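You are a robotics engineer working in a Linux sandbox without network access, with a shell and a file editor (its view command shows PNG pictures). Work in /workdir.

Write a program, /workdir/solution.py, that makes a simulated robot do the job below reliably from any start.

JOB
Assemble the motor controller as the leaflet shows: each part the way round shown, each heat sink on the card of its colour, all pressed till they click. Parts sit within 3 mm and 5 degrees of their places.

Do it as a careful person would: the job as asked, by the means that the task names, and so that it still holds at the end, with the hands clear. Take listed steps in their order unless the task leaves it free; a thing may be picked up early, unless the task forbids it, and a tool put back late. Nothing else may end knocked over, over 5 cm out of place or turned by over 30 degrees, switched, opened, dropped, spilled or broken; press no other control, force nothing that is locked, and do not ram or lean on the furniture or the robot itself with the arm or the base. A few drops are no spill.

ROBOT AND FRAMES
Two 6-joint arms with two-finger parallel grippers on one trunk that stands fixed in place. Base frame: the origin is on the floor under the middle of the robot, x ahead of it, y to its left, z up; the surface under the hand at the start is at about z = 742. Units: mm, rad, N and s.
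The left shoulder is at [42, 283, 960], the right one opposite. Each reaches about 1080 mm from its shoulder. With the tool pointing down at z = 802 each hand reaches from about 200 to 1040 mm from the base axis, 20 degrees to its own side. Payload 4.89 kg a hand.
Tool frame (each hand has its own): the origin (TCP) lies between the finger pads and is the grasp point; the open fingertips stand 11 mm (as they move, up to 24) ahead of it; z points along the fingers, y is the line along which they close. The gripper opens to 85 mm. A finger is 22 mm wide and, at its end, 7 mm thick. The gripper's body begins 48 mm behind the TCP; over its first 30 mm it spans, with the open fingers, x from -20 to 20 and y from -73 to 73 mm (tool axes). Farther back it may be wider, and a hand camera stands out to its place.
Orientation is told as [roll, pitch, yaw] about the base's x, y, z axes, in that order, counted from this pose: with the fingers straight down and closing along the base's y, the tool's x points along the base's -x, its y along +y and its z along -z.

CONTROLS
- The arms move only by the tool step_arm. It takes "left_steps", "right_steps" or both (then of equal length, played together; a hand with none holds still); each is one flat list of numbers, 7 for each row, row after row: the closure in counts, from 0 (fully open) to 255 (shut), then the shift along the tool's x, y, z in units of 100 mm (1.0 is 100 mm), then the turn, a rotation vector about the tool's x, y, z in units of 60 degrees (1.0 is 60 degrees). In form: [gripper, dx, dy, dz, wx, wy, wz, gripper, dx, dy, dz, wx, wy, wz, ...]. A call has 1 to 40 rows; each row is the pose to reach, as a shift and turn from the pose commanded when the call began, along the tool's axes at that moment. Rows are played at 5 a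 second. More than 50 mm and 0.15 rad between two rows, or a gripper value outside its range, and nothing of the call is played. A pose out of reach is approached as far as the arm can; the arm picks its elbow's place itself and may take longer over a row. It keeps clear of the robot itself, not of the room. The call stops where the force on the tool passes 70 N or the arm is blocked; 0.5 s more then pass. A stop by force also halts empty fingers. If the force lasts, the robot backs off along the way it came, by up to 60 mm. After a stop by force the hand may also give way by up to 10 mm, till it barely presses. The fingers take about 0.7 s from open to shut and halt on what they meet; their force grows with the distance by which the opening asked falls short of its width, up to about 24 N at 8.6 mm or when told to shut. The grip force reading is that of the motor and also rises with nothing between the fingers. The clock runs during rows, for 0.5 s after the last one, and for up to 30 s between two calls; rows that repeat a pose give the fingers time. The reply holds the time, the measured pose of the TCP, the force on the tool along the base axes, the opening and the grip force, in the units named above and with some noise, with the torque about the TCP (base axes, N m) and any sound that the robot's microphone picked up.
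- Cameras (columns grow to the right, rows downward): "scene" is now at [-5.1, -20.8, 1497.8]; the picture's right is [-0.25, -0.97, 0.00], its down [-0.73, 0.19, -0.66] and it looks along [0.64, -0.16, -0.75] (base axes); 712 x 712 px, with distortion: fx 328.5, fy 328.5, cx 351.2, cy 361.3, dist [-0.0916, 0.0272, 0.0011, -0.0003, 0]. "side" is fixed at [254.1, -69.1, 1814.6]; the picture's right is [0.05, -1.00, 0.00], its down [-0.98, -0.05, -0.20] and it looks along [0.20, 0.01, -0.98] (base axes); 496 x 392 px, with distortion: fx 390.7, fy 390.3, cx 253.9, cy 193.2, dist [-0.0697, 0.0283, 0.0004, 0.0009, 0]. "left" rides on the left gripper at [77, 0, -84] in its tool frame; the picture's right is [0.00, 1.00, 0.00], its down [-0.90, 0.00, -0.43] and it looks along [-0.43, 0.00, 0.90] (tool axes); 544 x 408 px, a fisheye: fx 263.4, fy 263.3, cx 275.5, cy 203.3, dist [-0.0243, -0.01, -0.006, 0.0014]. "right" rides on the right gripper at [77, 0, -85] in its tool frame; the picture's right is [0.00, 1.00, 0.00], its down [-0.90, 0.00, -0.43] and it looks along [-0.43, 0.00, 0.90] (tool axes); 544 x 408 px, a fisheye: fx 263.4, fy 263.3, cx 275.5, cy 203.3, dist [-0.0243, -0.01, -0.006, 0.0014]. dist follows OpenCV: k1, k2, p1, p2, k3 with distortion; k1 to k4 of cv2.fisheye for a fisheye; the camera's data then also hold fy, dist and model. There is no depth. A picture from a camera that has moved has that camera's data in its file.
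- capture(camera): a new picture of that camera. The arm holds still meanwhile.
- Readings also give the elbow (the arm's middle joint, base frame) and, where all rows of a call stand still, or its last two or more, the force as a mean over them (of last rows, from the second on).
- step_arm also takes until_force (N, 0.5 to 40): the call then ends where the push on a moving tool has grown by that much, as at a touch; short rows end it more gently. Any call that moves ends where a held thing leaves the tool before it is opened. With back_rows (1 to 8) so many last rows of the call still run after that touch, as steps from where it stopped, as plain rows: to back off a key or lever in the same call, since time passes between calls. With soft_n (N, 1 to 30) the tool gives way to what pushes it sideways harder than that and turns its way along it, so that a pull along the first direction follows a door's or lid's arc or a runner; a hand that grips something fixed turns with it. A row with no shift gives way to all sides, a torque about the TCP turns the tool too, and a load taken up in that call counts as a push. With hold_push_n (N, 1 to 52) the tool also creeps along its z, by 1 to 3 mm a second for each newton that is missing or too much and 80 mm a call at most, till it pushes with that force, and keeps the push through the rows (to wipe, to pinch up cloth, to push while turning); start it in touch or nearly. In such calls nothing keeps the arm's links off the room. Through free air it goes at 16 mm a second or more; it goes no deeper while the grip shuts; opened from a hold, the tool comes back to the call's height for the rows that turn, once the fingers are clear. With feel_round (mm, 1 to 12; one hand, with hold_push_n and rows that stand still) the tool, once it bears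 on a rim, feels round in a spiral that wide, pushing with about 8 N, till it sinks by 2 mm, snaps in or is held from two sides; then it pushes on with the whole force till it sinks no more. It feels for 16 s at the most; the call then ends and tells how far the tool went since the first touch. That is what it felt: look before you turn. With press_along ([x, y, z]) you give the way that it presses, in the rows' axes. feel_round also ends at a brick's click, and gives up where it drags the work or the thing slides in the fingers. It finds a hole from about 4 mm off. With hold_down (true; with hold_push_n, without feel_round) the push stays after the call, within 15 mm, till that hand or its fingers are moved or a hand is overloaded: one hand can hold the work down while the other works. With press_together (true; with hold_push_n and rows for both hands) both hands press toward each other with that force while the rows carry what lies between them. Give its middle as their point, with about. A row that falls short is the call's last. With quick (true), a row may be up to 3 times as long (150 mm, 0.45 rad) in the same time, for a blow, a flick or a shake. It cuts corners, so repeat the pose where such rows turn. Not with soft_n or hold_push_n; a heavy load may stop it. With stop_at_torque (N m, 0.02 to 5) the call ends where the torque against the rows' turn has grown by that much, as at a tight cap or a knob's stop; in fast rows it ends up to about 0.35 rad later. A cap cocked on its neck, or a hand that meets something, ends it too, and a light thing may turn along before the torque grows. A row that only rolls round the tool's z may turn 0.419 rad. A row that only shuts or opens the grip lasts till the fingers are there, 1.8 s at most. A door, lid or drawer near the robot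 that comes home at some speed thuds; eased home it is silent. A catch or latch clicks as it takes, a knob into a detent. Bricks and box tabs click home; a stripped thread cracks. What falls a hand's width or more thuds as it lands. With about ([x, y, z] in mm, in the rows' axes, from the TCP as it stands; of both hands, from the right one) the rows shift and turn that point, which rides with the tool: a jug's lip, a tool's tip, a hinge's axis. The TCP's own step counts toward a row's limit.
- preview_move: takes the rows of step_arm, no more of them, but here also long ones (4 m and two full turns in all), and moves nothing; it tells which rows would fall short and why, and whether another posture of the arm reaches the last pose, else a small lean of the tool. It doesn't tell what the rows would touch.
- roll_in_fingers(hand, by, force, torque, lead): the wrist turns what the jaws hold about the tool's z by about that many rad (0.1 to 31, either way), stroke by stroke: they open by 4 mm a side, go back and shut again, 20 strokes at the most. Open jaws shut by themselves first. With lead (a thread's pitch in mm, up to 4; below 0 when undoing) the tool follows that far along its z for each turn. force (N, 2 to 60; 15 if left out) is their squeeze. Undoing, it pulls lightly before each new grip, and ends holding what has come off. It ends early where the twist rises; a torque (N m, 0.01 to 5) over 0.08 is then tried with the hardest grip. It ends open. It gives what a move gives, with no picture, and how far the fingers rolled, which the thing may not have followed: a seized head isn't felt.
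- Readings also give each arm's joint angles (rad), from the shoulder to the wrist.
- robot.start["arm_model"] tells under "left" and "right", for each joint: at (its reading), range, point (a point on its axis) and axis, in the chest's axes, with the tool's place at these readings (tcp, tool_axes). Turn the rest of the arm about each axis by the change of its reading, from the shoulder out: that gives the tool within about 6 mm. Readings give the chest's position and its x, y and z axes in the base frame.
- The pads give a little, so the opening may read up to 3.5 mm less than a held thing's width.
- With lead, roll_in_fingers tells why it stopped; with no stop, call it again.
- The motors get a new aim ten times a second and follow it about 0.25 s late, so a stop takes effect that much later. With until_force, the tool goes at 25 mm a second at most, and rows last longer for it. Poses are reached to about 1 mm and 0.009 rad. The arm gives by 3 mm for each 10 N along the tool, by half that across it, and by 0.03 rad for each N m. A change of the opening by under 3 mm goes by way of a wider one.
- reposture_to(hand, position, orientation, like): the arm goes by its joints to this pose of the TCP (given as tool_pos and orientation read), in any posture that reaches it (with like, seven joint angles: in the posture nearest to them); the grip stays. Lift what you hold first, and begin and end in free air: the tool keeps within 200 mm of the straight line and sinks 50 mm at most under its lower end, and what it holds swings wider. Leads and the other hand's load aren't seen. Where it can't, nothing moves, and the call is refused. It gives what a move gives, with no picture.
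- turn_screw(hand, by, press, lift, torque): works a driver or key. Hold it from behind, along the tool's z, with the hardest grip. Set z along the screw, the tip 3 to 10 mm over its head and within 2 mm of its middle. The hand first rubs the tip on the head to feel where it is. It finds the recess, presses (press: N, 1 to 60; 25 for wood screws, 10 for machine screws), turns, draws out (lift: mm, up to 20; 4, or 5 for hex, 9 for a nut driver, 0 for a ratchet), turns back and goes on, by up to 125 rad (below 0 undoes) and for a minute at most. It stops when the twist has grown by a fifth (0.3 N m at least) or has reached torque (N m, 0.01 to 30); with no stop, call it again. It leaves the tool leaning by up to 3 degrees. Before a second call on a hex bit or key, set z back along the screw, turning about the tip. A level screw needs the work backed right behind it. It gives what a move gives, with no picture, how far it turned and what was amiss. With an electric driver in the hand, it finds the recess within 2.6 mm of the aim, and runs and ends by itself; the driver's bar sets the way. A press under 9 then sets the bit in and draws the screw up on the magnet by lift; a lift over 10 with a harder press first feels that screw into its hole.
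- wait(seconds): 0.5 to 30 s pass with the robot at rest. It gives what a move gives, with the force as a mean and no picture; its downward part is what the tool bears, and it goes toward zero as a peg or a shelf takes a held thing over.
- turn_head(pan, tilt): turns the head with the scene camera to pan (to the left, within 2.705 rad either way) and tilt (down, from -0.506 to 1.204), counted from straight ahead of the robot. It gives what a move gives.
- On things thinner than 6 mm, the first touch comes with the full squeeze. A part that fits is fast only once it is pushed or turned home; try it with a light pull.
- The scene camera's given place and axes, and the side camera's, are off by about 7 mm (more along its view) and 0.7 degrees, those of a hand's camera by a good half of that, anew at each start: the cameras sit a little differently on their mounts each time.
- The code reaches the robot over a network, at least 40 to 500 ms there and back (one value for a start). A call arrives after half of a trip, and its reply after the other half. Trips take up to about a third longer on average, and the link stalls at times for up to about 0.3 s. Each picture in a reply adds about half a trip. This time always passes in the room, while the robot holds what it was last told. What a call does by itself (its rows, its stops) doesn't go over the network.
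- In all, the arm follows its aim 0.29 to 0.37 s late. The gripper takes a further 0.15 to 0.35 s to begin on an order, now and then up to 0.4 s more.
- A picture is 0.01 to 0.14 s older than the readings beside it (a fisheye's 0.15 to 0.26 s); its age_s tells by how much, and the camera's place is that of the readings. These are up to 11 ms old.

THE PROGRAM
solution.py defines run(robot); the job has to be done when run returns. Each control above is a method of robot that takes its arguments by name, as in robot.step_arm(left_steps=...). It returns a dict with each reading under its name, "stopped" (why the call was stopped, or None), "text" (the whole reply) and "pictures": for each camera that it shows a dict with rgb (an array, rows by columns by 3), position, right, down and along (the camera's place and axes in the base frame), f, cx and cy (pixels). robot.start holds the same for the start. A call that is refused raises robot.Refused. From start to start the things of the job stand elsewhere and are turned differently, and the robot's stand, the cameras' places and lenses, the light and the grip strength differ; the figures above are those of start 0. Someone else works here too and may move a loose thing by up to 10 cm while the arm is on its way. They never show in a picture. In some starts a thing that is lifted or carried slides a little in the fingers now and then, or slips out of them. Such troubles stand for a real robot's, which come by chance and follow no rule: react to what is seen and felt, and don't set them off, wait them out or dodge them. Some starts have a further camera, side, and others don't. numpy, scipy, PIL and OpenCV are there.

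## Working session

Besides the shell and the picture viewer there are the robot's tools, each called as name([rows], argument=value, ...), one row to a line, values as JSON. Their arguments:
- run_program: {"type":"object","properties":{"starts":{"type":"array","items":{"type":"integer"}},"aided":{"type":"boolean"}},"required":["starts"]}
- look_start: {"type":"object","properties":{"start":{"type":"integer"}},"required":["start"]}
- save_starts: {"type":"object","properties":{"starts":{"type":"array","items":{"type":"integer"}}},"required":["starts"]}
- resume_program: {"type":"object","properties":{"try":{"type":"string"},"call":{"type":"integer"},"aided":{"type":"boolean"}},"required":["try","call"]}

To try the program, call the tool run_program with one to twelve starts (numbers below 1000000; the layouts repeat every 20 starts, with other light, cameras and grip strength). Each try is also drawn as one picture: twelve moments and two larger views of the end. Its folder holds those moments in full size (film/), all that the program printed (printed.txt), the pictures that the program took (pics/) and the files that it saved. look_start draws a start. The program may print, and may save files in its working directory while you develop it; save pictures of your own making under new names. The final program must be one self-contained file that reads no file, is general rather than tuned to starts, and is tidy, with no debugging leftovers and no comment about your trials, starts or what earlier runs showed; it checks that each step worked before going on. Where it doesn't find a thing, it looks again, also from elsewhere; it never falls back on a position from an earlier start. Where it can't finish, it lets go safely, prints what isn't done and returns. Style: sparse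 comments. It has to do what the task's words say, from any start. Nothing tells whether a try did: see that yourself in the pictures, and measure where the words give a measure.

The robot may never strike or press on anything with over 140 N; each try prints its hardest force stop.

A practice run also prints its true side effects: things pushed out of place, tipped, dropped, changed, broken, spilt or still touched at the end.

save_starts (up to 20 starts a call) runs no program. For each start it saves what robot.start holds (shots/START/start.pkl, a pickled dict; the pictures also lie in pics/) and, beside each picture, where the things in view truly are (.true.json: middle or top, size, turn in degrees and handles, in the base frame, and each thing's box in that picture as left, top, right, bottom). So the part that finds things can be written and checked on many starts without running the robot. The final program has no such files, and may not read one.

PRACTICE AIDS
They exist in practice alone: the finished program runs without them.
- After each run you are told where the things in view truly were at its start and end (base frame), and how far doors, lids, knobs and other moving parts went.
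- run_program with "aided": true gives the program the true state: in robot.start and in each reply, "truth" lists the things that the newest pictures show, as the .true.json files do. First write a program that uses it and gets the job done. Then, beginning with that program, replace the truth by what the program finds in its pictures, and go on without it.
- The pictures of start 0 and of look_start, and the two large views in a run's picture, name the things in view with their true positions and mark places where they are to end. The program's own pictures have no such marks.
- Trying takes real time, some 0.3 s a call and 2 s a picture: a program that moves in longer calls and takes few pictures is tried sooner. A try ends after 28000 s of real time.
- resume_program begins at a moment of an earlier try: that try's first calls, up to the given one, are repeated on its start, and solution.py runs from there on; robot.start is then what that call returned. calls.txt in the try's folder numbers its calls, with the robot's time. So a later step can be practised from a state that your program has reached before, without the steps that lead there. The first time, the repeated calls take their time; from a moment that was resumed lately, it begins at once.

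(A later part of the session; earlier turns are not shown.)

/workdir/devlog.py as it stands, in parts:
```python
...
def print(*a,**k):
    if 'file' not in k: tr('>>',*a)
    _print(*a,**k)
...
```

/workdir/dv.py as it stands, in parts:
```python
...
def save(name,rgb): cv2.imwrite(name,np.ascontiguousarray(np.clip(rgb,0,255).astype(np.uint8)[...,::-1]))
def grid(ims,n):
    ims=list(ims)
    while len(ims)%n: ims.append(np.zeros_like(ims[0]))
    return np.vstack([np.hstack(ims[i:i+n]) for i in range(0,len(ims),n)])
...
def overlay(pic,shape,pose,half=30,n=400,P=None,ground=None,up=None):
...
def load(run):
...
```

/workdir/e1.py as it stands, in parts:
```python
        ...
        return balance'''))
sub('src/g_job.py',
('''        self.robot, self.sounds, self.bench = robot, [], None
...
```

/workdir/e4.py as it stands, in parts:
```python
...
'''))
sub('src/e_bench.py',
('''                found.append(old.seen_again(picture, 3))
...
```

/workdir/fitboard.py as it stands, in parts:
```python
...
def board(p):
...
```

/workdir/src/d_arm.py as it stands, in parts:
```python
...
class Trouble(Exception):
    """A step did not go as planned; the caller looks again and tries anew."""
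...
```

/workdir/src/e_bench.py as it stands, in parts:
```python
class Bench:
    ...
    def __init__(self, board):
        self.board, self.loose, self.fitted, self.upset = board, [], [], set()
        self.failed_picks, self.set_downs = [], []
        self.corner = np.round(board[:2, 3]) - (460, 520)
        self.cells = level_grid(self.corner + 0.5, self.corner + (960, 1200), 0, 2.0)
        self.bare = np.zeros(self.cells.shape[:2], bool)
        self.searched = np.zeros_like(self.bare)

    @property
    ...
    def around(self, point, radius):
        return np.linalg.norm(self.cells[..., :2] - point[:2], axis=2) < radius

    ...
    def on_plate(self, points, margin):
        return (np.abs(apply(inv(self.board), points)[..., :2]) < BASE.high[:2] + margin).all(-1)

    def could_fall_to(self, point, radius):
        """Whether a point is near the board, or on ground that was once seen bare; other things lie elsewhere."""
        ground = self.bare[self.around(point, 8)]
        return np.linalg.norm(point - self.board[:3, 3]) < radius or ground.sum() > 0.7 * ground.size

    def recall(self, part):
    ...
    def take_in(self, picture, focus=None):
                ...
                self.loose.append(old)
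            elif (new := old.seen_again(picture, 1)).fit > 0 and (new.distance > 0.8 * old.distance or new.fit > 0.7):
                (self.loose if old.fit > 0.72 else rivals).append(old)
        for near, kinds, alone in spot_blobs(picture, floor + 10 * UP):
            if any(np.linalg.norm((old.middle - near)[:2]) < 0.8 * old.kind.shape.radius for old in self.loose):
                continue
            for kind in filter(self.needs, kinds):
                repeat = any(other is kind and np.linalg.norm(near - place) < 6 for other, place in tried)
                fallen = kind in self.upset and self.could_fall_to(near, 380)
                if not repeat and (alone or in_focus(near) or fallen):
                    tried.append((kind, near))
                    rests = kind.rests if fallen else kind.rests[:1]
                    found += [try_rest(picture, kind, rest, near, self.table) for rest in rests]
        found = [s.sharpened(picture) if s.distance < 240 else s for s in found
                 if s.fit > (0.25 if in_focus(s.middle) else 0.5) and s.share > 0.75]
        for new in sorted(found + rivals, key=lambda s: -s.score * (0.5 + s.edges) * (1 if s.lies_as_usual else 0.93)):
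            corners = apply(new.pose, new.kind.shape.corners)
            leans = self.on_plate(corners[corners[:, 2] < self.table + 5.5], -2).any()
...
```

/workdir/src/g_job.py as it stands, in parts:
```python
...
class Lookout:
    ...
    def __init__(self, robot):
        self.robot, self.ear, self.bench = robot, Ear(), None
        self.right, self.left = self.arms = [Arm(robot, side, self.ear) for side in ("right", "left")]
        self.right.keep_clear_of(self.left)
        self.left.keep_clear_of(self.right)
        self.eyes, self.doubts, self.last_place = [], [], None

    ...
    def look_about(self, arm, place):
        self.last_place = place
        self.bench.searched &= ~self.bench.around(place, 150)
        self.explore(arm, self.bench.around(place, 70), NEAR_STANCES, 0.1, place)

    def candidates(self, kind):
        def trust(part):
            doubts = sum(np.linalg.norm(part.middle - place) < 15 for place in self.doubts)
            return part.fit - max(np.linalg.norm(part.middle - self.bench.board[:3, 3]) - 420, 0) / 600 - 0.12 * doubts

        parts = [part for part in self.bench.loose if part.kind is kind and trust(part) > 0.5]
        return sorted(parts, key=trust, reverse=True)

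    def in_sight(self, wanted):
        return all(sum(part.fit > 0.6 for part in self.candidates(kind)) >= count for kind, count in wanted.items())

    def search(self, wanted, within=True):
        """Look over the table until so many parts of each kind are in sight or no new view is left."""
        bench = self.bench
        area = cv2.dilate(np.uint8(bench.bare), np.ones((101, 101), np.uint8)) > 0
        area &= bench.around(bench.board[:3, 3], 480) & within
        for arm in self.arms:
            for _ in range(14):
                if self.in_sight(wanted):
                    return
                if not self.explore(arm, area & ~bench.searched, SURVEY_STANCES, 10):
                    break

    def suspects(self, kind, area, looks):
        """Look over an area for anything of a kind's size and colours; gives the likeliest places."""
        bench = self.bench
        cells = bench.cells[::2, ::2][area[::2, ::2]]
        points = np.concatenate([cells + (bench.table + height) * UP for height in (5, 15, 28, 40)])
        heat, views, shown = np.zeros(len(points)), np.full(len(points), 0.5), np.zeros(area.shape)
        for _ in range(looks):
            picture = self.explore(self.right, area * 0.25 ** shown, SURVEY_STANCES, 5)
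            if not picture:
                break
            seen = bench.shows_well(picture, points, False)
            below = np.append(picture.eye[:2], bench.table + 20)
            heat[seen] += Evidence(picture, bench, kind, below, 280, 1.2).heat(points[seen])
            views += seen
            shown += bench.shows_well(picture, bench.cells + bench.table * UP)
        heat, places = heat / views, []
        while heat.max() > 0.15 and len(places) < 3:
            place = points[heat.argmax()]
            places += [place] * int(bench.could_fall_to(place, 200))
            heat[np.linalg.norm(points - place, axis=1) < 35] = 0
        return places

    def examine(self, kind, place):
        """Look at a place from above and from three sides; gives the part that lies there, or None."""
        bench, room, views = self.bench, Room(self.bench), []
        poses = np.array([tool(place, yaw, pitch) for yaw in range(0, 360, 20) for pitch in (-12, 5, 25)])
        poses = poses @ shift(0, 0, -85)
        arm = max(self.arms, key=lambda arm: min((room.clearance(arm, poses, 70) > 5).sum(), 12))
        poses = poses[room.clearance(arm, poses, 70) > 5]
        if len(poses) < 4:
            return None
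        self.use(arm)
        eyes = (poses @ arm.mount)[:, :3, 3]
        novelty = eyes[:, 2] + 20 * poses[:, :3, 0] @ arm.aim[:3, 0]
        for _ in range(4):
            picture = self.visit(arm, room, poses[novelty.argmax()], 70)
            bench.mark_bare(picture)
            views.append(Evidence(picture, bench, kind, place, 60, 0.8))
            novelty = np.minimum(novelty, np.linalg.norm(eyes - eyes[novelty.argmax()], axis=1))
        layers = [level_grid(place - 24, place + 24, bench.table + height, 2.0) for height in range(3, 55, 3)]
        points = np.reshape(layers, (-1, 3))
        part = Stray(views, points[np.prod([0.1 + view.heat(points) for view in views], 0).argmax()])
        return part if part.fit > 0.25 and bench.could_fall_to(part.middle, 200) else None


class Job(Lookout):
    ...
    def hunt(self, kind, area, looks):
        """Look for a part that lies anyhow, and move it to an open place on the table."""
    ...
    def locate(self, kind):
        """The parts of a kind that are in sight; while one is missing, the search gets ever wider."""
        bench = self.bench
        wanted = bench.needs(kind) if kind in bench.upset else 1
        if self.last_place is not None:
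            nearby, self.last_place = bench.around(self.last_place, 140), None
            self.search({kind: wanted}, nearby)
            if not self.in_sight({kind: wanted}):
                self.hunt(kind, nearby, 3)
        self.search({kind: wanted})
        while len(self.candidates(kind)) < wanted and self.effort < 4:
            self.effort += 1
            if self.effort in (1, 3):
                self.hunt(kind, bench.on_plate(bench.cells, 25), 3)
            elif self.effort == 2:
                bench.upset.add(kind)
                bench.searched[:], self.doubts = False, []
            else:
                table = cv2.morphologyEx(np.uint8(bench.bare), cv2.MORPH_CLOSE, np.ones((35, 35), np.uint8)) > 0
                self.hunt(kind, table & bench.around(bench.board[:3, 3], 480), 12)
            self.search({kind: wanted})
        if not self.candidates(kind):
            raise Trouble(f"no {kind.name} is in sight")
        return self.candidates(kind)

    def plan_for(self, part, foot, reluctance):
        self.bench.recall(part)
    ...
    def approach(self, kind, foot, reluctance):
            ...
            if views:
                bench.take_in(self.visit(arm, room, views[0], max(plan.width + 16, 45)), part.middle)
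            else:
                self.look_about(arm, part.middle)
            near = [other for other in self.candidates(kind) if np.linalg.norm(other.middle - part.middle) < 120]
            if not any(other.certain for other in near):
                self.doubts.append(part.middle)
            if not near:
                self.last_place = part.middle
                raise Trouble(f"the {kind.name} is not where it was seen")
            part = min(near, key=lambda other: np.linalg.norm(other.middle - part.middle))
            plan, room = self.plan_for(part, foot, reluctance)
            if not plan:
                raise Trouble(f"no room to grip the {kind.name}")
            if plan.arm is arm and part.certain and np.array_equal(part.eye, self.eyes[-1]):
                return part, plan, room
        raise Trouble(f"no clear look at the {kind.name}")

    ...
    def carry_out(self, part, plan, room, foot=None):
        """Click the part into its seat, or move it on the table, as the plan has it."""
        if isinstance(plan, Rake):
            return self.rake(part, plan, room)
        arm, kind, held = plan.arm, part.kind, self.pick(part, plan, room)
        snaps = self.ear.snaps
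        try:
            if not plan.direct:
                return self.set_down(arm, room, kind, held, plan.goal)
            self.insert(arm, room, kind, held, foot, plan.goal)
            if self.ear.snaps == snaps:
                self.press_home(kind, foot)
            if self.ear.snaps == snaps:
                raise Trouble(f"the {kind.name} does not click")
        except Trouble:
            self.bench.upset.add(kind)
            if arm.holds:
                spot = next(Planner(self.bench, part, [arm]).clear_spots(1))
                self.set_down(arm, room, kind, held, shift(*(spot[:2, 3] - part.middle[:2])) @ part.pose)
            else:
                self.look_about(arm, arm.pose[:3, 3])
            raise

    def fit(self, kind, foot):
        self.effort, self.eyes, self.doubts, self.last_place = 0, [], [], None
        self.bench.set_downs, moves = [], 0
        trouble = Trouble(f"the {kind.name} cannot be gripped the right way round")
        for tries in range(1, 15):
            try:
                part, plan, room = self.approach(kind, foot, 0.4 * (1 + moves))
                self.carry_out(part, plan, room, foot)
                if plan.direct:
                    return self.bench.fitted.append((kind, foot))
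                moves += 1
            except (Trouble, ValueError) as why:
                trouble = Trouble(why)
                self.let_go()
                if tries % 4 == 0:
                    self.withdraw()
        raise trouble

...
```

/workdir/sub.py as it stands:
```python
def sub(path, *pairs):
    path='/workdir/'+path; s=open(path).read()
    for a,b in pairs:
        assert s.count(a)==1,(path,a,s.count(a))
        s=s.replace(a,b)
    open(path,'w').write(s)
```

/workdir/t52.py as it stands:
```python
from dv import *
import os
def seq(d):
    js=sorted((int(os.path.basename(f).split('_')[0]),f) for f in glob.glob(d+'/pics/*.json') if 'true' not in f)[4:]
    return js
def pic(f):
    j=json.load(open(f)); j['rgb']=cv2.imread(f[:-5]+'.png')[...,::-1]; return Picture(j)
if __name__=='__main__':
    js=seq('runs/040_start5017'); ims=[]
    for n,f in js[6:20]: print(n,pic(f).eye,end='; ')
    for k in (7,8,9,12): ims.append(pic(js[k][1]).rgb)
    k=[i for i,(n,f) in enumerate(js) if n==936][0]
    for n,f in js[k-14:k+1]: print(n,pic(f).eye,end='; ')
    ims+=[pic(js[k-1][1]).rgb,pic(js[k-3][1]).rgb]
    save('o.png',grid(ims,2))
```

```bash
cd /workdir && cat src/c_see.py && ls -t | head -20 && ls -t runs 2>/dev/null | head
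```

```text
FAMILIES = (("table",), ("dark", "steel"), ("red",), ("orange", "yellow"), ("green", "teal"), ("blue",), ("purple",))


def chroma(rgb):
    rgb = np.log(np.maximum(rgb, 0) + 10)
    return np.stack([rgb[..., 0] - rgb[..., 1], rgb[..., 2] - rgb[..., 1]], -1)


def family(rgb):
    """Sort colours into FAMILIES by their hue."""
    index, paints = zip(*((i, PAINT[name]) for i, names in enumerate(FAMILIES[2:], 2) for name in names))
    tint = chroma(rgb)
    found = np.take(index, (tint @ unit(chroma(COLOURS[list(paints)])).T).argmax(-1))
    found[np.linalg.norm(tint - 0.4 * chroma(COLOURS[0]), axis=-1) < 0.27] = 1
    return found * ((np.linalg.norm(tint - chroma(COLOURS[0]), axis=-1) > 0.115) | (rgb[..., 1] < 65))


def hue(rgb):
    return np.log(rgb[..., [0, 2]].clip(1) / rgb[..., 1:2].clip(1))


def table_hue(picture):
    """The hue that the table has in this camera, from a picture that shows it from high up."""
    grid = level_grid((380, -520), (880, 800), TABLE_Z, 6.0)
    rgb = picture.sample(picture.project(grid))[picture.sees(grid)]
    return np.median(hue(rgb[rgb[:, 2] <= max(248, np.percentile(rgb[:, 2], 30))]), 0) if len(rgb) else hue(COLOURS[0])


def balance(picture, middle):
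    """Scale the colours so that the table, whose hue is about middle, has its usual colour."""
    rgb = picture.rgb[::4, ::4].reshape(-1, 3)
    rgb, green = rgb[rgb.min(1) > 30], COLOURS[0, 1]
    for width in (0.12, 0.07):
        near = rgb[np.linalg.norm(hue(rgb) - middle, axis=1) < width]
        if (near[:, 2] < 248).sum() > 200:
            middle, green = np.median(hue(near[near[:, 2] < 248]), 0), np.clip(np.percentile(near[:, 1], 60), 120, 215)
    rgb = picture.rgb * np.float32(COLOURS[0] / (green * np.exp([middle[0], 0, middle[1]])))
    # Where blue is burnt out, take it from the other two as on the way from white to the table's colour.
    guess = rgb[..., 1] * np.exp(-0.49 * hue(rgb)[..., 0].clip(-0.3, 0))
    rgb[..., 2] = np.where(picture.rgb[..., 2] > 248, np.maximum(rgb[..., 2], guess), rgb[..., 2])
    picture.rgb = rgb
    return picture


class Patch:
    """A square view of a picture, aimed at a point, in which shapes can be tried against the bare table."""

    def __init__(self, picture, middle, radius, reach, cells=26):
        self.eye, self.middle = picture.eye, np.array(middle, float)
        sight = unit(self.middle - self.eye)
        right = unit(np.cross(picture.pose[:3, 1], sight))
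        pixel = np.linalg.norm(self.middle - self.eye) / picture.focal[0]
        self.cell = max(0.9 * pixel, radius / cells)
        self.pad = int(reach / self.cell) + 1
        n = int((radius + 5) / self.cell) + 2 + self.pad
        steps = np.arange(-n, n + 1) * self.cell
        self.points = self.middle + steps[:, None, None] * np.cross(sight, right) + steps[None, :, None] * right
        self.inner = np.s_[self.pad:-self.pad, self.pad:-self.pad]
        self.seen, self.plain = picture.sees(self.points), picture.sees(self.points, True)
        rgb = picture.sample(picture.project(self.points))
        self.tint, self.family = chroma(rgb), family(rgb)
        self.bare = self.plain & (self.family == 0)
        self.ground = np.median(rgb[self.bare], 0) if self.bare.sum() > 30 else COLOURS[0]
        self.blur = np.hypot(0.9 * pixel / self.cell, 0.8)
        self.deshadow = np.eye(3) - 0.6 * np.outer(unit(self.ground), unit(self.ground))
        self.gap = self.filtered((rgb - self.ground) * self.seen[..., None], 0.8)

    def filtered(self, image, blur):
        return cv2.GaussianBlur(np.float32(image @ self.deshadow), (0, 0), blur)

    def draw(self, shape, pose, points):
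        """How the shape should differ from the table, how light and glare would change that, and its mask."""
        back = inv(pose)
        _, piece, axis = shape.cast(apply(back, self.eye), (points - self.eye).reshape(-1, 3) @ back[:3, :3].T)
        inside = (piece >= 0)[:, None]
        colour = shape.shade(piece, axis, pose, 0)
        level = inside * np.abs(pose[2, axis])[:, None] * np.ones(3)
        layers = colour - inside * self.ground, 0.3 * colour, 50 * level
        layers = [self.filtered(layer.reshape(points.shape), self.blur) for layer in layers]
        return layers, inside.reshape(points.shape[:2])

    @staticmethod
    def explained(match, gram):
        """The squared difference that the layers explain, given their products with the picture and each other."""
        rest = match[..., 1:] - gram[0, 1:]
        stiff = gram[1:, 1:] + 0.01 * gram[0, 0] * np.eye(2)
        x = np.clip(rest @ np.linalg.inv(stiff + 1e-3), (-1.3, -0.1), (1.6, 3))
        return 2 * match[..., 0] - gram[0, 0] + (2 * x * rest - (x @ stiff) * x).sum(-1)

    def slide(self, shape, pose, crisp=False):
        """The shape's best score over all level shifts, and the shifted pose; crisp leaves out soft shadows."""
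        gap, *layers = self.gap, *self.draw(shape, pose, self.points[self.inner])[0]
        if crisp:
            gap, *layers = (image - cv2.GaussianBlur(image, (0, 0), 3) for image in (gap, *layers))
        flat, gap = np.reshape(layers, (3, -1)), gap * self.plain[..., None]
        score = self.explained(np.stack([cv2.matchTemplate(gap, t, cv2.TM_CCORR) for t in layers], -1), flat @ flat.T)
        row, column = np.unravel_index(score.argmax(), score.shape)
        half = (len(self.points) - len(score)) // 2
        ray = self.points[row + half, column + half] - self.eye
        moved = self.eye + ray * (self.middle[2] - self.eye[2]) / ray[2] - self.middle
        return score.max() * self.cell ** 2, shift(*moved) @ pose

    def judge(self, shape, pose):
        """The shape's score, how well it accounts for all that is in and round it, and the share of it seen."""
        layers, inside = self.draw(shape, pose, self.points)
        away = cv2.distanceTransform(np.uint8(~inside), cv2.DIST_L2, 3)
        near = (away < 2 + 3 / self.cell) & self.plain
        ring = near & (away > 2)
        used = (near | (inside & self.seen)) & ~(ring & self.bare)
        flat, gap = np.array([t[used].ravel() for t in layers]), self.gap[used].ravel()
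        score = self.explained(flat @ gap, flat @ flat.T)
        fit = score / (gap @ gap + 1) - 0.4 * max(0.85 - self.bare[ring].sum() / (ring.sum() + 1), 0)
        fit -= 0.5 * self.has_kindred_hue(shape.paint[0], inside & self.plain)
        return score * self.cell ** 2, fit, self.seen[inside].sum() / (inside.sum() + 1)

    def has_kindred_hue(self, paint, mask):
        """Whether what lies in the mask is yellow for orange, teal for green, or the other way round."""
        index = family(COLOURS)[paint]
        paints, mask = [PAINT[name] for name in FAMILIES[index]], mask & (self.family == index)
        if index < 2 or paint not in paints or mask.sum() < 10:
            return False
        return paints[(unit(chroma(COLOURS[paints])) @ self.tint[mask].mean(0)).argmax()] != paint


class Sighting:
    """A part as one picture shows it."""

    def __init__(self, kind, pose, picture, patch, edges=0.5):
        self.kind, self.pose, self.eye, self.patch, self.edges = kind, pose, picture.eye, patch, edges
        self.middle = apply(pose, kind.shape.centre)
        self.score, fit, self.share = patch.judge(kind.shape, pose)
        self.fit = min(fit + max(edges - 0.7, 0), 1)
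        self.distance = np.linalg.norm(self.middle - picture.eye)

    @property
    def lies_as_usual(self):
        return self.pose[2, :3] @ self.kind.rests[0][2, :3] > 0.95

    @property
    def certain(self):
        """Whether it was seen well enough to be gripped; round things of the same colour fail by their edges."""
        plain = self.kind.paint in ("dark", "steel", "orange", "yellow")
        return self.distance < 235 and self.fit > 0.6 and self.edges > (0.45 if plain else 0.25)

    def overlaps(self, other):
        return np.linalg.norm(self.middle - other.middle) < 0.55 * (self.kind.shape.radius + other.kind.shape.radius)

    def sharpened(self, picture):
        """The same part, fitted to the picture's edges; it may also be half a turn round."""
        shape, trials = self.kind.shape, []
        for turn in (0,) if 180 in self.kind.turns and self.pose[2, 2] > 0.99 else (0, 180):
            pose = shift(*self.middle) @ spin("z", turn) @ shift(*-self.middle) @ self.pose
            sigma = (2, 2, 0.1, 0.003, 0.003, 0.1)
            pose, edges = refine([picture], shape, pose, sigma, reaches=(3, 2, 1.5), ground=self.patch.ground)
            trials.append(Sighting(self.kind, pose, picture, self.patch, edges))
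        return max(trials, key=lambda s: s.score)

    def seen_again(self, picture, reach):
        patch = Patch(picture, self.middle, self.kind.shape.radius, reach)
        return Sighting(self.kind, patch.slide(self.kind.shape, self.pose)[1], picture, patch)

    def followed(self, picture):
        """The same part in a closer picture; where glare spoils its colours, the edges vouch for it."""
        new = self.seen_again(picture, 3)
        new = new.sharpened(picture) if new.distance < 240 else new
        if new.edges > 0.7:
            new.fit, new.score = max(new.fit, 0.65), max(new.score, self.score)
        new.fit *= new.share > 0.75
        return new


def on_level(picture, point, z):
    ray = point - picture.eye
    return picture.eye + ray * (z - picture.eye[2]) / ray[2]


def try_rest(picture, kind, rest, near, floor, step=15):
    """Search turns and shifts of a part that lies in one way near a point."""
    shape = kind.shape
    middle = on_level(picture, near, floor + apply(rest, shape.centre)[2])
    patch = Patch(picture, middle, shape.radius, 8 + 0.4 * shape.radius)
    span = 360 // len(kind.turns) if abs(rest[2, 2]) > 0.99 else 360
    crisp = kind.paint == "dark" and np.linalg.norm(middle - picture.eye) < 260

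    def at(yaw):
        return (*patch.slide(shape, shift(middle[0], middle[1], floor) @ spin("z", yaw) @ rest, crisp), yaw)

    trials = sorted((at(yaw) for yaw in range(0, span, step)), key=lambda t: -t[0])
    trials += [at(t[2] + d * step / 3) for t in trials[:2] for d in (-1, 1)]
    return Sighting(kind, max(trials, key=lambda t: t[0])[1], picture, patch)


def level_grid(low, high, z, cell):
    x, y = np.meshgrid(np.arange(low[0], high[0], cell), np.arange(low[1], high[1], cell), indexing="ij")
    return np.stack([x, y, np.full_like(x, z)], -1)


def spot_board(picture, table):
    """The board's rough pose in a picture, or None."""
    grid = level_grid((100, -900), (1200, 900), table + BOARD_HEIGHT, 6.0)
    green = (family(picture.sample(picture.project(grid))) == family(COLOURS)[PAINT["board"]]) & picture.sees(grid)
    heat = cv2.blur(np.float32(green), (25, 25))
    if heat.max() < 0.3:
        return None
    middle = grid.reshape(-1, 3)[heat.argmax()]
    patch = Patch(picture, middle, BOARD.radius, 70, 40)
    trials = [(*patch.slide(BOARD, shift(*middle) @ spin("z", yaw)), yaw) for yaw in range(0, 360, 10)]
    _, pose, yaw = max(trials, key=lambda t: t[0])
    patch = Patch(picture, pose[:3, 3], BOARD.radius, 20, 60)
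    trials = [patch.slide(BOARD, shift(*pose[:3, 3]) @ spin("z", yaw + d)) for d in np.arange(-7.5, 8, 1.5)]
    pose = max(trials, key=lambda t: t[0])[1]
    return pose if patch.judge(BOARD, pose)[1] > 0.5 else None


def spot_blobs(picture, grid):
    """Coloured spots amid bare table: a point of the level grid, the kinds it could be, and if it stands alone."""
    rgb = picture.sample(picture.project(grid))
    colour, sight = family(rgb), grid - picture.eye
    seen = picture.sees(grid, True) & (np.linalg.norm(sight[..., :2], axis=2) < 1.25 * -sight[..., 2])
    bare, known = (cv2.blur(np.float32(mask), (41, 41)) for mask in (seen & (colour == 0), seen))
    masks = [((colour == 1) & (rgb[..., 1] < 90), ("dark",))]
    masks += [(colour == i, FAMILIES[i]) for i in range(1, len(FAMILIES))]
    for mask, paints in masks:
        heat = cv2.GaussianBlur(np.float32(seen & mask), (0, 0), 2.7) * (bare > 0.45 * known)
        _, labels, stats, _ = cv2.connectedComponentsWithStats(np.uint8(heat > 0.25))
        peaks = (heat > 0.3) & (heat == cv2.dilate(heat, np.ones((15, 15), np.uint8)))
        for near, label in zip(grid[peaks], labels[peaks]):
            yield near, [kind for kind in KINDS.values() if kind.paint in paints], stats[label, 2:4].max() < 36


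def calibrate(pictures, board, mount, board_sigma):
    """Fit the board's pose and the camera's place on the hand to pictures of the board; also gives a quality."""
    def placed(x):
        for picture in pictures:
            picture.pose = picture.tool @ mount @ twist(x[6:])
        return board @ twist(x[:6])

    def misfit(x):
        pose = placed(x)
        return np.concatenate([edge_gaps(p, pose, e) for p, e in zip(pictures, edges)]), weight

    x, sigma = np.zeros(12), np.array([*board_sigma, 5, 5, 5, 0.01, 0.01, 0.01])
    edges = []
    for picture in pictures:
        patch = Patch(picture, board[:3, 3], BOARD.radius, 25, 60)
        own = max((patch.slide(BOARD, board @ spin("z", d)) for d in (-2, 0, 2)), key=lambda t: t[0])[1]
        own = refine([picture], BOARD, own, (5, 5, 8, 0.02, 0.02, 0.03), reaches=(6, 5, 4, 3, 2), ground=COLOURS[0])[0]
        edges.append(find_edges(picture, BOARD, own, 2, COLOURS[0]))
    weight = 0.3 * np.concatenate([e[3] for e in edges])
    for scale in (20, 5, 2):
        x = solve(misfit, x, sigma, scale, 2)
    for reach in (3, 2, 1.5):
        pose = placed(x)
        edges = [find_edges(p, BOARD, pose, reach, COLOURS[0]) for p in pictures]
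        weight = 0.3 * np.concatenate([e[3] for e in edges])
        x = solve(misfit, x, sigma, 0.4 * reach, 3)
    quality = weight @ (np.abs(misfit(x)[0]) < 0.6) / (weight.sum() + 1)
    return placed(x), mount @ twist(x[6:]), quality
o.png
t53.py
t52.py
t51.py
runs
t50.py
solution.py
devlog.py
mkfinal.sh
t49.py
t48.py
t47.py
t46.py
t45.py
t44.py
t43.py
devstress.py
t42.py
t41.py
t40.py
040_start5017
040_start5002
039_start205
039_start201
038_start33
037_start33
036_start116
036_start103
036_start118
036_start104
```

```bash
cd /workdir && cat t53.py | head -30; ls runs/040_start5017; head -5 runs/040_start5017/calls.txt; grep -n -i "stop\|slip\|left the" runs/040_start5017/calls.txt | head -20; cat runs/040_start5017/printed.txt | head -40
```

```text
from t52 import *
d='runs/040_start5017'; js=seq(d)
print(' '.join('%d:%s%d,%d,%d'%(n,'L'*('left' in f),*json.load(open(f))['position']) for n,f in js[11:158]))
d='runs/040_start5002'; js=seq(d)
print(); print(' '.join('%d:%s%d,%d,%d'%(n,'L'*('left' in f),*json.load(open(f))['position']) for n,f in js if 435<=n<=800 and 'left' not in f))
F=dict(js); save('o.png',grid([pic(F[n]).rgb for n in (435,454,668)]+[pic([f for n,f in js if n<668][-1]).rgb],2))
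calls.txt
film
film.png
pics
printed.txt
solution.py
1 0.2 s capture
2 6.9 s step_arm
3 9.9 s step_arm
4 10.1 s capture
5 13.8 s step_arm
All 19 parts have clicked in.
```

```bash
cd /workdir && cp -r src src_v5 && cat > ed1.py <<'EOF'
from sub import sub
sub('src/e_bench.py',
("""        self.searched = np.zeros_like(self.bare)
""","""        self.searched, self.unsettled = np.zeros_like(self.bare), self.on_plate(self.cells, 25)
"""),
('''    def could_fall_to(self, point, radius):
        """Whether a point is near the board, or on ground that was once seen bare; other things lie elsewhere."""
        ground = self.bare[self.around(point, 8)]
        return np.linalg.norm(point - self.board[:3, 3]) < radius or ground.sum() > 0.7 * ground.size
''','''    def could_fall_to(self, point):
        """Whether a point is near the board, or on ground that was once seen bare; other things lie elsewhere."""
        ground = self.bare[self.around(point, 8)]
        return np.linalg.norm(point - self.board[:3, 3]) < 200 or ground.sum() > 0.7 * ground.size

    def unsettle(self, points, radius):
        """Note that a part may lie anyhow near some points; gives that area, which is to be searched anew."""
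        area = np.any([self.around(point, radius) for point in points], 0)
        self.unsettled |= area
        self.searched &= ~area
        return area
'''),
("""                fallen = kind in self.upset and self.could_fall_to(near, 380)
""","""                fallen = kind in self.upset and self.unsettled[self.around(near, 3)].any()
"""))
sub('src/g_job.py',
("self.eyes, self.doubts, self.last_place = [], [], None","self.eyes, self.doubts, self.last_area = [], [], None"),
("""        self.last_place = place
        self.bench.searched &= ~self.bench.around(place, 150)
""","""        self.last_area = self.bench.unsettle([place], 140)
"""),
("def search(self, wanted, within=True):","def search(self, wanted, within=True, looks=14):"),
("            for _ in range(14):\n                if self.in_sight","            for _ in range(looks):\n                if self.in_sight"),
("int(bench.could_fall_to(place, 200))","int(bench.could_fall_to(place))"),
("bench.could_fall_to(part.middle, 200)","bench.could_fall_to(part.middle)"),
("""        if self.last_place is not None:
            nearby, self.last_place = bench.around(self.last_place, 140), None
            self.search({kind: wanted}, nearby)
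            if not self.in_sight({kind: wanted}):
                self.hunt(kind, nearby, 3)
        self.search({kind: wanted})
""","""        nearby, self.last_area = self.last_area, None
        if nearby is not None:
            if kind not in bench.upset:
                self.search({kind: wanted}, nearby, 4)
            if not self.in_sight({kind: wanted}):
                self.hunt(kind, nearby, 4)
        if kind not in bench.upset or self.effort:
            self.search({kind: wanted})
"""),
("""                bench.searched[:], self.doubts = False, []
""","""                bench.unsettle([bench.board[:3, 3]], 380)
                bench.searched[:], self.doubts = False, []
"""),
("""        if not self.candidates(kind):
            raise Trouble(f"no {kind.name} is in sight")
""","""        if not self.candidates(kind):
            raise Trouble(f"no {kind.name} is in sight")
        if len(self.candidates(kind)) < wanted:
            bench.upset.discard(kind)
"""),
("""                self.last_place = part.middle
""","""                self.last_area = bench.unsettle([part.middle], 140) if part.fit > 0.72 else None
"""),
("""                self.look_about(arm, arm.pose[:3, 3])
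            raise
""","""                way = self.bench.unsettle(np.linspace(part.middle, arm.pose[:3, 3], 6), 90)
                self.look_about(arm, arm.pose[:3, 3])
                self.last_area |= way
            raise
"""),
("self.effort, self.eyes, self.doubts, self.last_place = 0, [], [], None","self.effort, self.eyes, self.doubts, self.last_area = 0, [], [], None"))
EOF
python3 ed1.py; grep -n "last_place\|could_fall_to" src/*.py devlog.py; cat mkfinal.sh; cat t52.py; cat t51.py
```

```text
src/e_bench.py:38:    def could_fall_to(self, point):
src/g_job.py:194:            places += [place] * int(bench.could_fall_to(place))
src/g_job.py:218:        return part if part.fit > 0.25 and bench.could_fall_to(part.middle) else None
cd /workdir; cat src/[a-y]_*.py > solution.py; python -c "import ast;ast.parse(open('solution.py').read())"
from dv import *
import os
def seq(d):
    js=sorted((int(os.path.basename(f).split('_')[0]),f) for f in glob.glob(d+'/pics/*.json') if 'true' not in f)[4:]
    return js
def pic(f):
    j=json.load(open(f)); j['rgb']=cv2.imread(f[:-5]+'.png')[...,::-1]; return Picture(j)
if __name__=='__main__':
    js=seq('runs/040_start5017'); ims=[]
    for n,f in js[6:20]: print(n,pic(f).eye,end='; ')
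    for k in (7,8,9,12): ims.append(pic(js[k][1]).rgb)
    k=[i for i,(n,f) in enumerate(js) if n==936][0]
    for n,f in js[k-14:k+1]: print(n,pic(f).eye,end='; ')
    ims+=[pic(js[k-1][1]).rgb,pic(js[k-3][1]).rgb]
    save('o.png',grid(ims,2))
import sys,json,glob,re,os,numpy as np
d=sys.argv[1]; calls=[l.split() for l in open(d+'/calls.txt') if l[0].isdigit()]
T={int(c[0]):float(c[1]) for c in calls}
js=sorted((int(os.path.basename(f).split('_')[0]),f) for f in glob.glob(d+'/pics/*.json') if 'true' not in f)[4:]
last=0; out=[]
for n,f in js:
    j=json.load(open(f)); p=np.array(j['position']); a=np.array(j['along']); q=p+a*(750-p[2])/a[2]
    if n-last>4: out.append('\n%d #%d +%d:'%(T.get(n,0),n,n-last-1))
    out.append('%s(%d,%d,%d)'%('L' if 'left' in f else '',p[0],p[1],p[2])); last=n
for l in ' '.join(out).split('\n'):
    w=l.split(); print(' '.join(w[:7]),'... %d pics, %d left'%(len(w)-3,l.count('L')) if len(w)>7 else '')
```

```bash
cd /workdir && sh mkfinal.sh && python3 t51.py runs/040_start5017 | head -60; cat dv.py; cat t48.py | head -60
```

```text
(585,-397,1105) (720,-177,972) (675,-65,992) (550,-164,917) (590,-74,927) (664,-252,951) (483,-188,972) ... 8 pics, 0 left
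137 #45 +13: (703,-80,931) (585,-108,984) (625,15,1005) (696,-189,985) ... 147 pics, 33 left
1405 #406 +8: (748,-61,906) 
1446 #418 +11: (635,-139,984) (511,-161,1004) (635,-40,984) (509,-59,1003) ... 125 pics, 30 left
2470 #706 +10: (599,-107,901) 
2492 #718 +11: (596,-140,985) (721,-158,1004) (596,-240,984) (595,-38,980) ... 93 pics, 29 left
3238 #936 +8: (465,-36,931) (529,-116,928) 
3274 #952 +13: (421,61,930) (406,-97,852) 
3315 #970 +15: (422,61,932) (460,7,937) 
3342 #982 +9: (749,-156,904) 
3365 #994 +11: (821,-463,938) 
3390 #1005 +10: (672,-303,902) 
3407 #1015 +9: (708,-188,928) 
3429 #1026 +10: (551,-58,891) 
3453 #1039 +12: (309,-59,927) 
3471 #1050 +10: (548,-108,894) 
3492 #1061 +10: (506,170,930) 
3512 #1073 +11: (549,-154,898) 
3539 #1086 +12: (395,124,935) 
3558 #1096 +9: (624,-139,906) 
3579 #1106 +9: (676,42,934) 
3599 #1117 +10: (628,-31,904) 
3618 #1127 +9: (684,208,940) 
3639 #1136 +8: (629,-79,903) 
3663 #1147 +10: (780,-104,939) (793,-91,937) 
3685 #1159 +9: (581,-203,920) 
3740 #1178 +18: (486,-145,935) 
3769 #1189 +10: (521,-203,903) 
3804 #1205 +15: (761,-381,936) 
3823 #1216 +10: (489,-204,903) 
3866 #1234 +17: (644,-280,925) 
3898 #1248 +13: (423,-176,930) (444,-251,917) 
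3929 #1263 +10: (512,-248,858) 
3948 #1274 +10: (788,-113,925) 
3971 #1286 +11: (468,-246,828) 
3989 #1297 +10: L(757,162,931) 
4006 #1306 +8: L(641,-114,894) 
4024 #1317 +10: (413,30,928) 
0 #1327 +9: (564,18,897) 
0 #1348 +20: (387,-227,930) 
0 #1358 +9: (563,-82,903) 
0 #1370 +11: (553,171,930) 
0 #1380 +9: (566,-171,904) 
import glob,pickle,sys,json,time
import numpy as np, cv2
np.set_printoptions(precision=2,suppress=True,linewidth=200)
for f in sorted(glob.glob('/workdir/src/[a-y]_*.py')): exec(compile(open(f).read(),f,'exec'))
def save(name,rgb): cv2.imwrite(name,np.ascontiguousarray(np.clip(rgb,0,255).astype(np.uint8)[...,::-1]))
def grid(ims,n):
    ims=list(ims)
    while len(ims)%n: ims.append(np.zeros_like(ims[0]))
    return np.vstack([np.hstack(ims[i:i+n]) for i in range(0,len(ims),n)])
def reading(r,h): return frame(Rotation.from_euler('xyz',r[h+'_orientation']).as_matrix()@TOOL_DOWN,r[h+'_tool_pos'])
MOUNT=frame(Rotation.from_matrix(np.array([[0,1,0],[-.9026,0,-.4305],[-.4305,0,.9026]]).T).as_matrix(),[77,0,-85])
X0={'right':np.array([1.533,-3.507,5.814,-6.691e-3,-3.24e-3,-2.363e-3]),'left':np.array([-1.496,-0.52,1.836,3.219e-3,-0.553e-3,2.236e-3])}
def logpic(d,X=X0):
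    h=d['hand']; return Picture(d['pic'],reading(d['last'],h)@MOUNT@twist(X[h]))
def overlay(pic,shape,pose,half=30,n=400,P=None,ground=None,up=None):
    P=apply(pose,shape.centre) if P is None else P
    d=unit(P-pic.eye); up=-pic.pose[:3,1]*-1 if up is None else up
    ex=unit(np.cross(d,up)); ey=np.cross(d,ex); s=2*half/n
    j,i=np.meshgrid(np.arange(n)-(n-1)/2,np.arange(n)-(n-1)/2)
    im=np.clip(pic.sample(pic.project(P+s*(j[...,None]*ex+i[...,None]*ey))),0,255).astype(np.uint8).copy()
    if shape is not None:
        q=apply(pose,shape.outline(pic,pose,ground)[0])-pic.eye
        q=q/(q@d)[:,None]*np.linalg.norm(P-pic.eye)
        for a,b in zip(q@ex/s+(n-1)/2,q@ey/s+(n-1)/2): cv2.circle(im,(int(a*16),int(b*16)),14,(255,0,255) if im[int(np.clip(b,0,n-1)),int(np.clip(a,0,n-1)),1]>120 else (255,255,0),-1,cv2.LINE_AA,4)
    return im
NM={'green terminal block':'green terminal','orange terminal block':'orange terminal','black relay':'relay','processor module':'processor'}
def nm(n): return NM.get(n,n.replace(' driver','').replace(' blade',''))
def frompkl(d,mount=None):
    p=balance(Picture(d['pic'],d['tool']@(d['mount'] if mount is None else mount)),d['hue']); p.tool=d['tool']; p.blinds=[(gripper_shape(d['width']),d['tool'])]; p.tag=d['tag']; return p
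import resource
def rss(): return resource.getrusage(resource.RUSAGE_SELF).ru_maxrss//1024
class Rb:
    def __init__(s,n): s.start=pickle.load(open(f'shots/{n%20}/start.pkl','rb'))
def load(run):
    LOG,X=pickle.load(open(f'runs/{run}/log.pkl','rb'))
    last={d['hand']:d['mount'] for d in LOG}
    for d in LOG: d['mount']=last[d['hand']]
    hs={}
    for d in LOG:
        if d['hand'] not in hs:
            H=[]
            for e in [e for e in LOG if e['hand']==d['hand'] and e['tag']!='insert'][:10]:
                p=Picture(e['pic'],e['tool']@e['mount']); p.blinds=[(gripper_shape(e['width']),e['tool']),(BASE,X['board'])]; H.append(table_hue(p))
            hs[d['hand']]=np.median(H,0)
        d['hue']=hs[d['hand']]
    return LOG,X
def bench_of(X):
    b=Bench(X['board']); b.bare=np.unpackbits(X['bare'])[:b.bare.size].reshape(b.bare.shape)>0
    for n,pose,eye,fit,dist in X['loose']:
        p=Sighting.__new__(Sighting); p.kind,p.pose,p.eye,p.fit,p.distance,p.edges=KINDS[n],pose,eye,fit,dist,.5; p.score=1e5; p.middle=apply(pose,p.kind.shape.centre); b.loose.append(p)
    b.fitted=[(KINDS[n],f) for n,f in X['fitted']]
    return b
class Fake(Rb):
    class Refused(Exception): pass
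    def __init__(s,n,verbose=True):
        Rb.__init__(s,n); s.rep={k:v for k,v in s.start.items() if k!='pictures'}; s.T={h:reading(s.start,h) for h in ('left','right')}; s.verbose=verbose
    def step_arm(s,**k):
        h='left' if 'left_steps' in k else 'right'; r=np.reshape(k[h+'_steps'],(-1,7))[-1]
        T=s.T[h]=s.T[h]@twist(np.r_[r[1:4]*100,r[4:]*np.radians(60)])
        s.rep[h+'_tool_pos']=T[:3,3]; s.rep[h+'_orientation']=Rotation.from_matrix(T[:3,:3]@TOOL_DOWN).as_euler('xyz'); s.rep[h+'_width']=85.1-r[0]/3
        if s.verbose: print(h,len(k[h+'_steps'])//7,T[:3,3],np.degrees(s.rep[h+'_orientation']),rss())
        return dict(s.rep)
    def capture(s,camera): raise SystemExit
    def put(s,arm,T): s.T[arm.side]=arm.aim=arm.pose=T
from dv import *
S,X=pickle.load(open('/tmp/strays.pkl','rb'))
rb=Fake(205,False); ear=Ear(); R,L=Arm(rb,'right',ear),Arm(rb,'left',ear); R.keep_clear_of(L); L.keep_clear_of(R); R.calibrated=True
for i,name,pose,fitted,call in S:
    if call not in (301,398,516,1472,1480,1726): continue
    b=bench_of(X); b.loose=[]; b.fitted=[(KINDS[n],f) for n,f in fitted]
    p=Stray.__new__(Stray); p.kind=KINDS[name]; p.pose=pose; p.middle=apply(pose,p.kind.shape.centre); p.eye=p.middle+(0,0,200); p.fit=.5
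    t=time.time(); pl=Planner(b,p,[R,L]); r=pl.clear_away()
    top=apply(pose,p.kind.shape.corners)[:,2].max()
    print(call,name,p.middle,'top %.1f'%top,r and 'sc %.2f w %.0f lean %.0f tilt %.0f tip %s'%(r.score,r.width,np.degrees(np.arccos(-r.pick[2,2])),angle(r.grips.square),apply(r.pick,[0,0,fingertip(r.width)])),'%.0f s'%(time.time()-t))
```

```bash
cd /workdir && cat > t54.py <<'EOF'
from t52 import *
d='runs/040_start5017'; js=seq(d); F=dict(js)
print([ (n,tuple(int(v) for v in json.load(open(f))['position'])) for n,f in js if 225<=n<=275])
ns=[n for n,f in js if 244<=n<=251][:4]
ims=[]
for n in ns:
    p=pic(F[n]); ims.append(overlay(p,None,None,half=55,n=450,P=np.array([652,-222,765.])))
save('o.png',grid(ims,2))
EOF
python3 t54.py; ls shots | head -30; cat shots/17/pics/*right*.true.json 2>/dev/null | head -40
```

```text
[(226, (362, -42, 1002)), (229, (716, -260, 984)), (232, (846, -143, 1003)), (234, (589, 183, 1004)), (237, (762, -397, 1003)), (240, (629, -301, 1005)), (242, (664, 203, 1003)), (244, (645, -227, 959)), (246, (627, -338, 922)), (248, (537, -230, 921)), (251, (752, -266, 921)), (253, (669, -66, 971)), (255, (691, -177, 933)), (257, (567, -106, 933)), (259, (782, -69, 932)), (261, (669, -161, 970)), (263, (727, -256, 932)), (266, (588, -231, 933)), (268, (755, -89, 932)), (270, (853, -311, 984)), (272, (549, -436, 1006)), (274, (634, -418, 985))]
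0
1
10
1000
1001
1002
1003
1004
1005
1006
1007
1008
1009
1010
1011
1012
1013
1014
1015
1016
1017
1018
1019
1020
1021
1022
1023
1024
1025
1026
{"time_s": 0.0, "things": [{"name": "red driver card", "centre": [785.0, -183.0, 750.0], "size": [34.0, 44.0, 16.0], "yaw": -84.0, "tilt": 0, "foot_top_z": [742.0, 758.0], "box": [377, 176, 398, 203]}, {"name": "red heat sink", "centre": [470.0, 138.0, 750.0], "size": [30.0, 20.0, 16.0], "yaw": -170.0, "tilt": 0, "foot_top_z": [742.0, 758.0], "box": [504, 44, 526, 73]}, {"name": "purple driver card", "centre": [369.0, -109.0, 750.0], "size": [34.0, 44.0, 16.0], "yaw": -129.0, "tilt": 0, "foot_top_z": [742.0, 758.0], "box": [405, -44, 450, -6]}, {"name": "purple heat sink", "centre": [752.0, 42.0, 750.0], "size": [30.0, 20.0, 16.0], "yaw": -2.0, "tilt": 0, "foot_top_z": [742.0, 758.0], "box": [473, 168, 488, 186]}, {"name": "blue driver card", "centre": [579.0, 148.0, 750.0], "size": [34.0, 44.0, 16.0], "yaw": -105.0, "tilt": 0, "foot_top_z": [742.0, 758.0], "box": [507, 89, 528, 121]}, {"name": "blue heat sink", "centre": [680.0, 134.0, 750.0], "size": [30.0, 20.0, 16.0], "yaw": -94.0, "tilt": 0, "foot_top_z": [742.0, 758.0], "box": [503, 141, 518, 156]}, {"name": "green terminal block", "centre": [652.0, -378.0, 752.0], "size": [22.0, 13.0, 21.0], "yaw": 67.0, "tilt": 0, "foot_top_z": [742.0, 763.0], "box": [264, 99, 281, 113]}, {"name": "green terminal block", "centre": [729.0, 0.0, 752.0], "size": [22.0, 13.0, 21.0], "yaw": -84.0, "tilt": 0, "foot_top_z": [742.0, 763.0], "box": [464, 161, 478, 172]}, {"name": "green terminal block", "centre": [672.0, -289.0, 752.0], "size": [22.0, 13.0, 21.0], "yaw": -160.0, "tilt": 0, "foot_top_z": [742.0, 763.0], "box": [326, 112, 341, 129]}, {"name": "orange terminal block", "centre": [854.0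, -392.0, 752.0], "size": [16.0, 13.0, 21.0], "yaw": -117.0, "tilt": 0, "foot_top_z": [742.0, 763.0], "box": [259, 222, 270, 236]}, {"name": "black relay", "centre": [704.0, -330.0, 756.0], "size": [22.0, 16.0, 28.0], "yaw": 48.0, "tilt": 0, "foot_top_z": [742.0, 770.0], "box": [295, 131, 314, 151]}, {"name": "black relay", "centre": [708.0, -138.0, 756.0], "size": [22.0, 16.0, 28.0], "yaw": 115.0, "tilt": 0, "foot_top_z": [742.0, 770.0], "box": [410, 142, 428, 158]}, {"name": "black relay", "centre": [440.0, -206.0, 756.0], "size": [22.0, 16.0, 28.0], "yaw": 145.0, "tilt": 0, "foot_top_z": [742.0, 770.0], "box": [371, -24, 400, -1]}, {"name": "red blade fuse", "centre": [569.0, -325.0, 744.0], "size": [19.0, 5.0, 19.0], "yaw": 122.0, "tilt": 87, "foot_top_z": [741.0, 747.0], "box": [301, 44, 319, 60]}, {"name": "yellow blade fuse", "centre": [771.0, -24.0, 744.0], "size": [19.0, 5.0, 19.0], "yaw": 14.0, "tilt": 87, "foot_top_z": [741.0, 747.0], "box": [451, 178, 459, 190]}, {"name": "processor module", "centre": [441.0, -42.0, 749.0], "size": [46.0, 18.0, 14.0], "yaw": -70.0, "tilt": 0, "foot_top_z": [742.0, 756.0], "box": [445, 2, 477, 32]}]}
```

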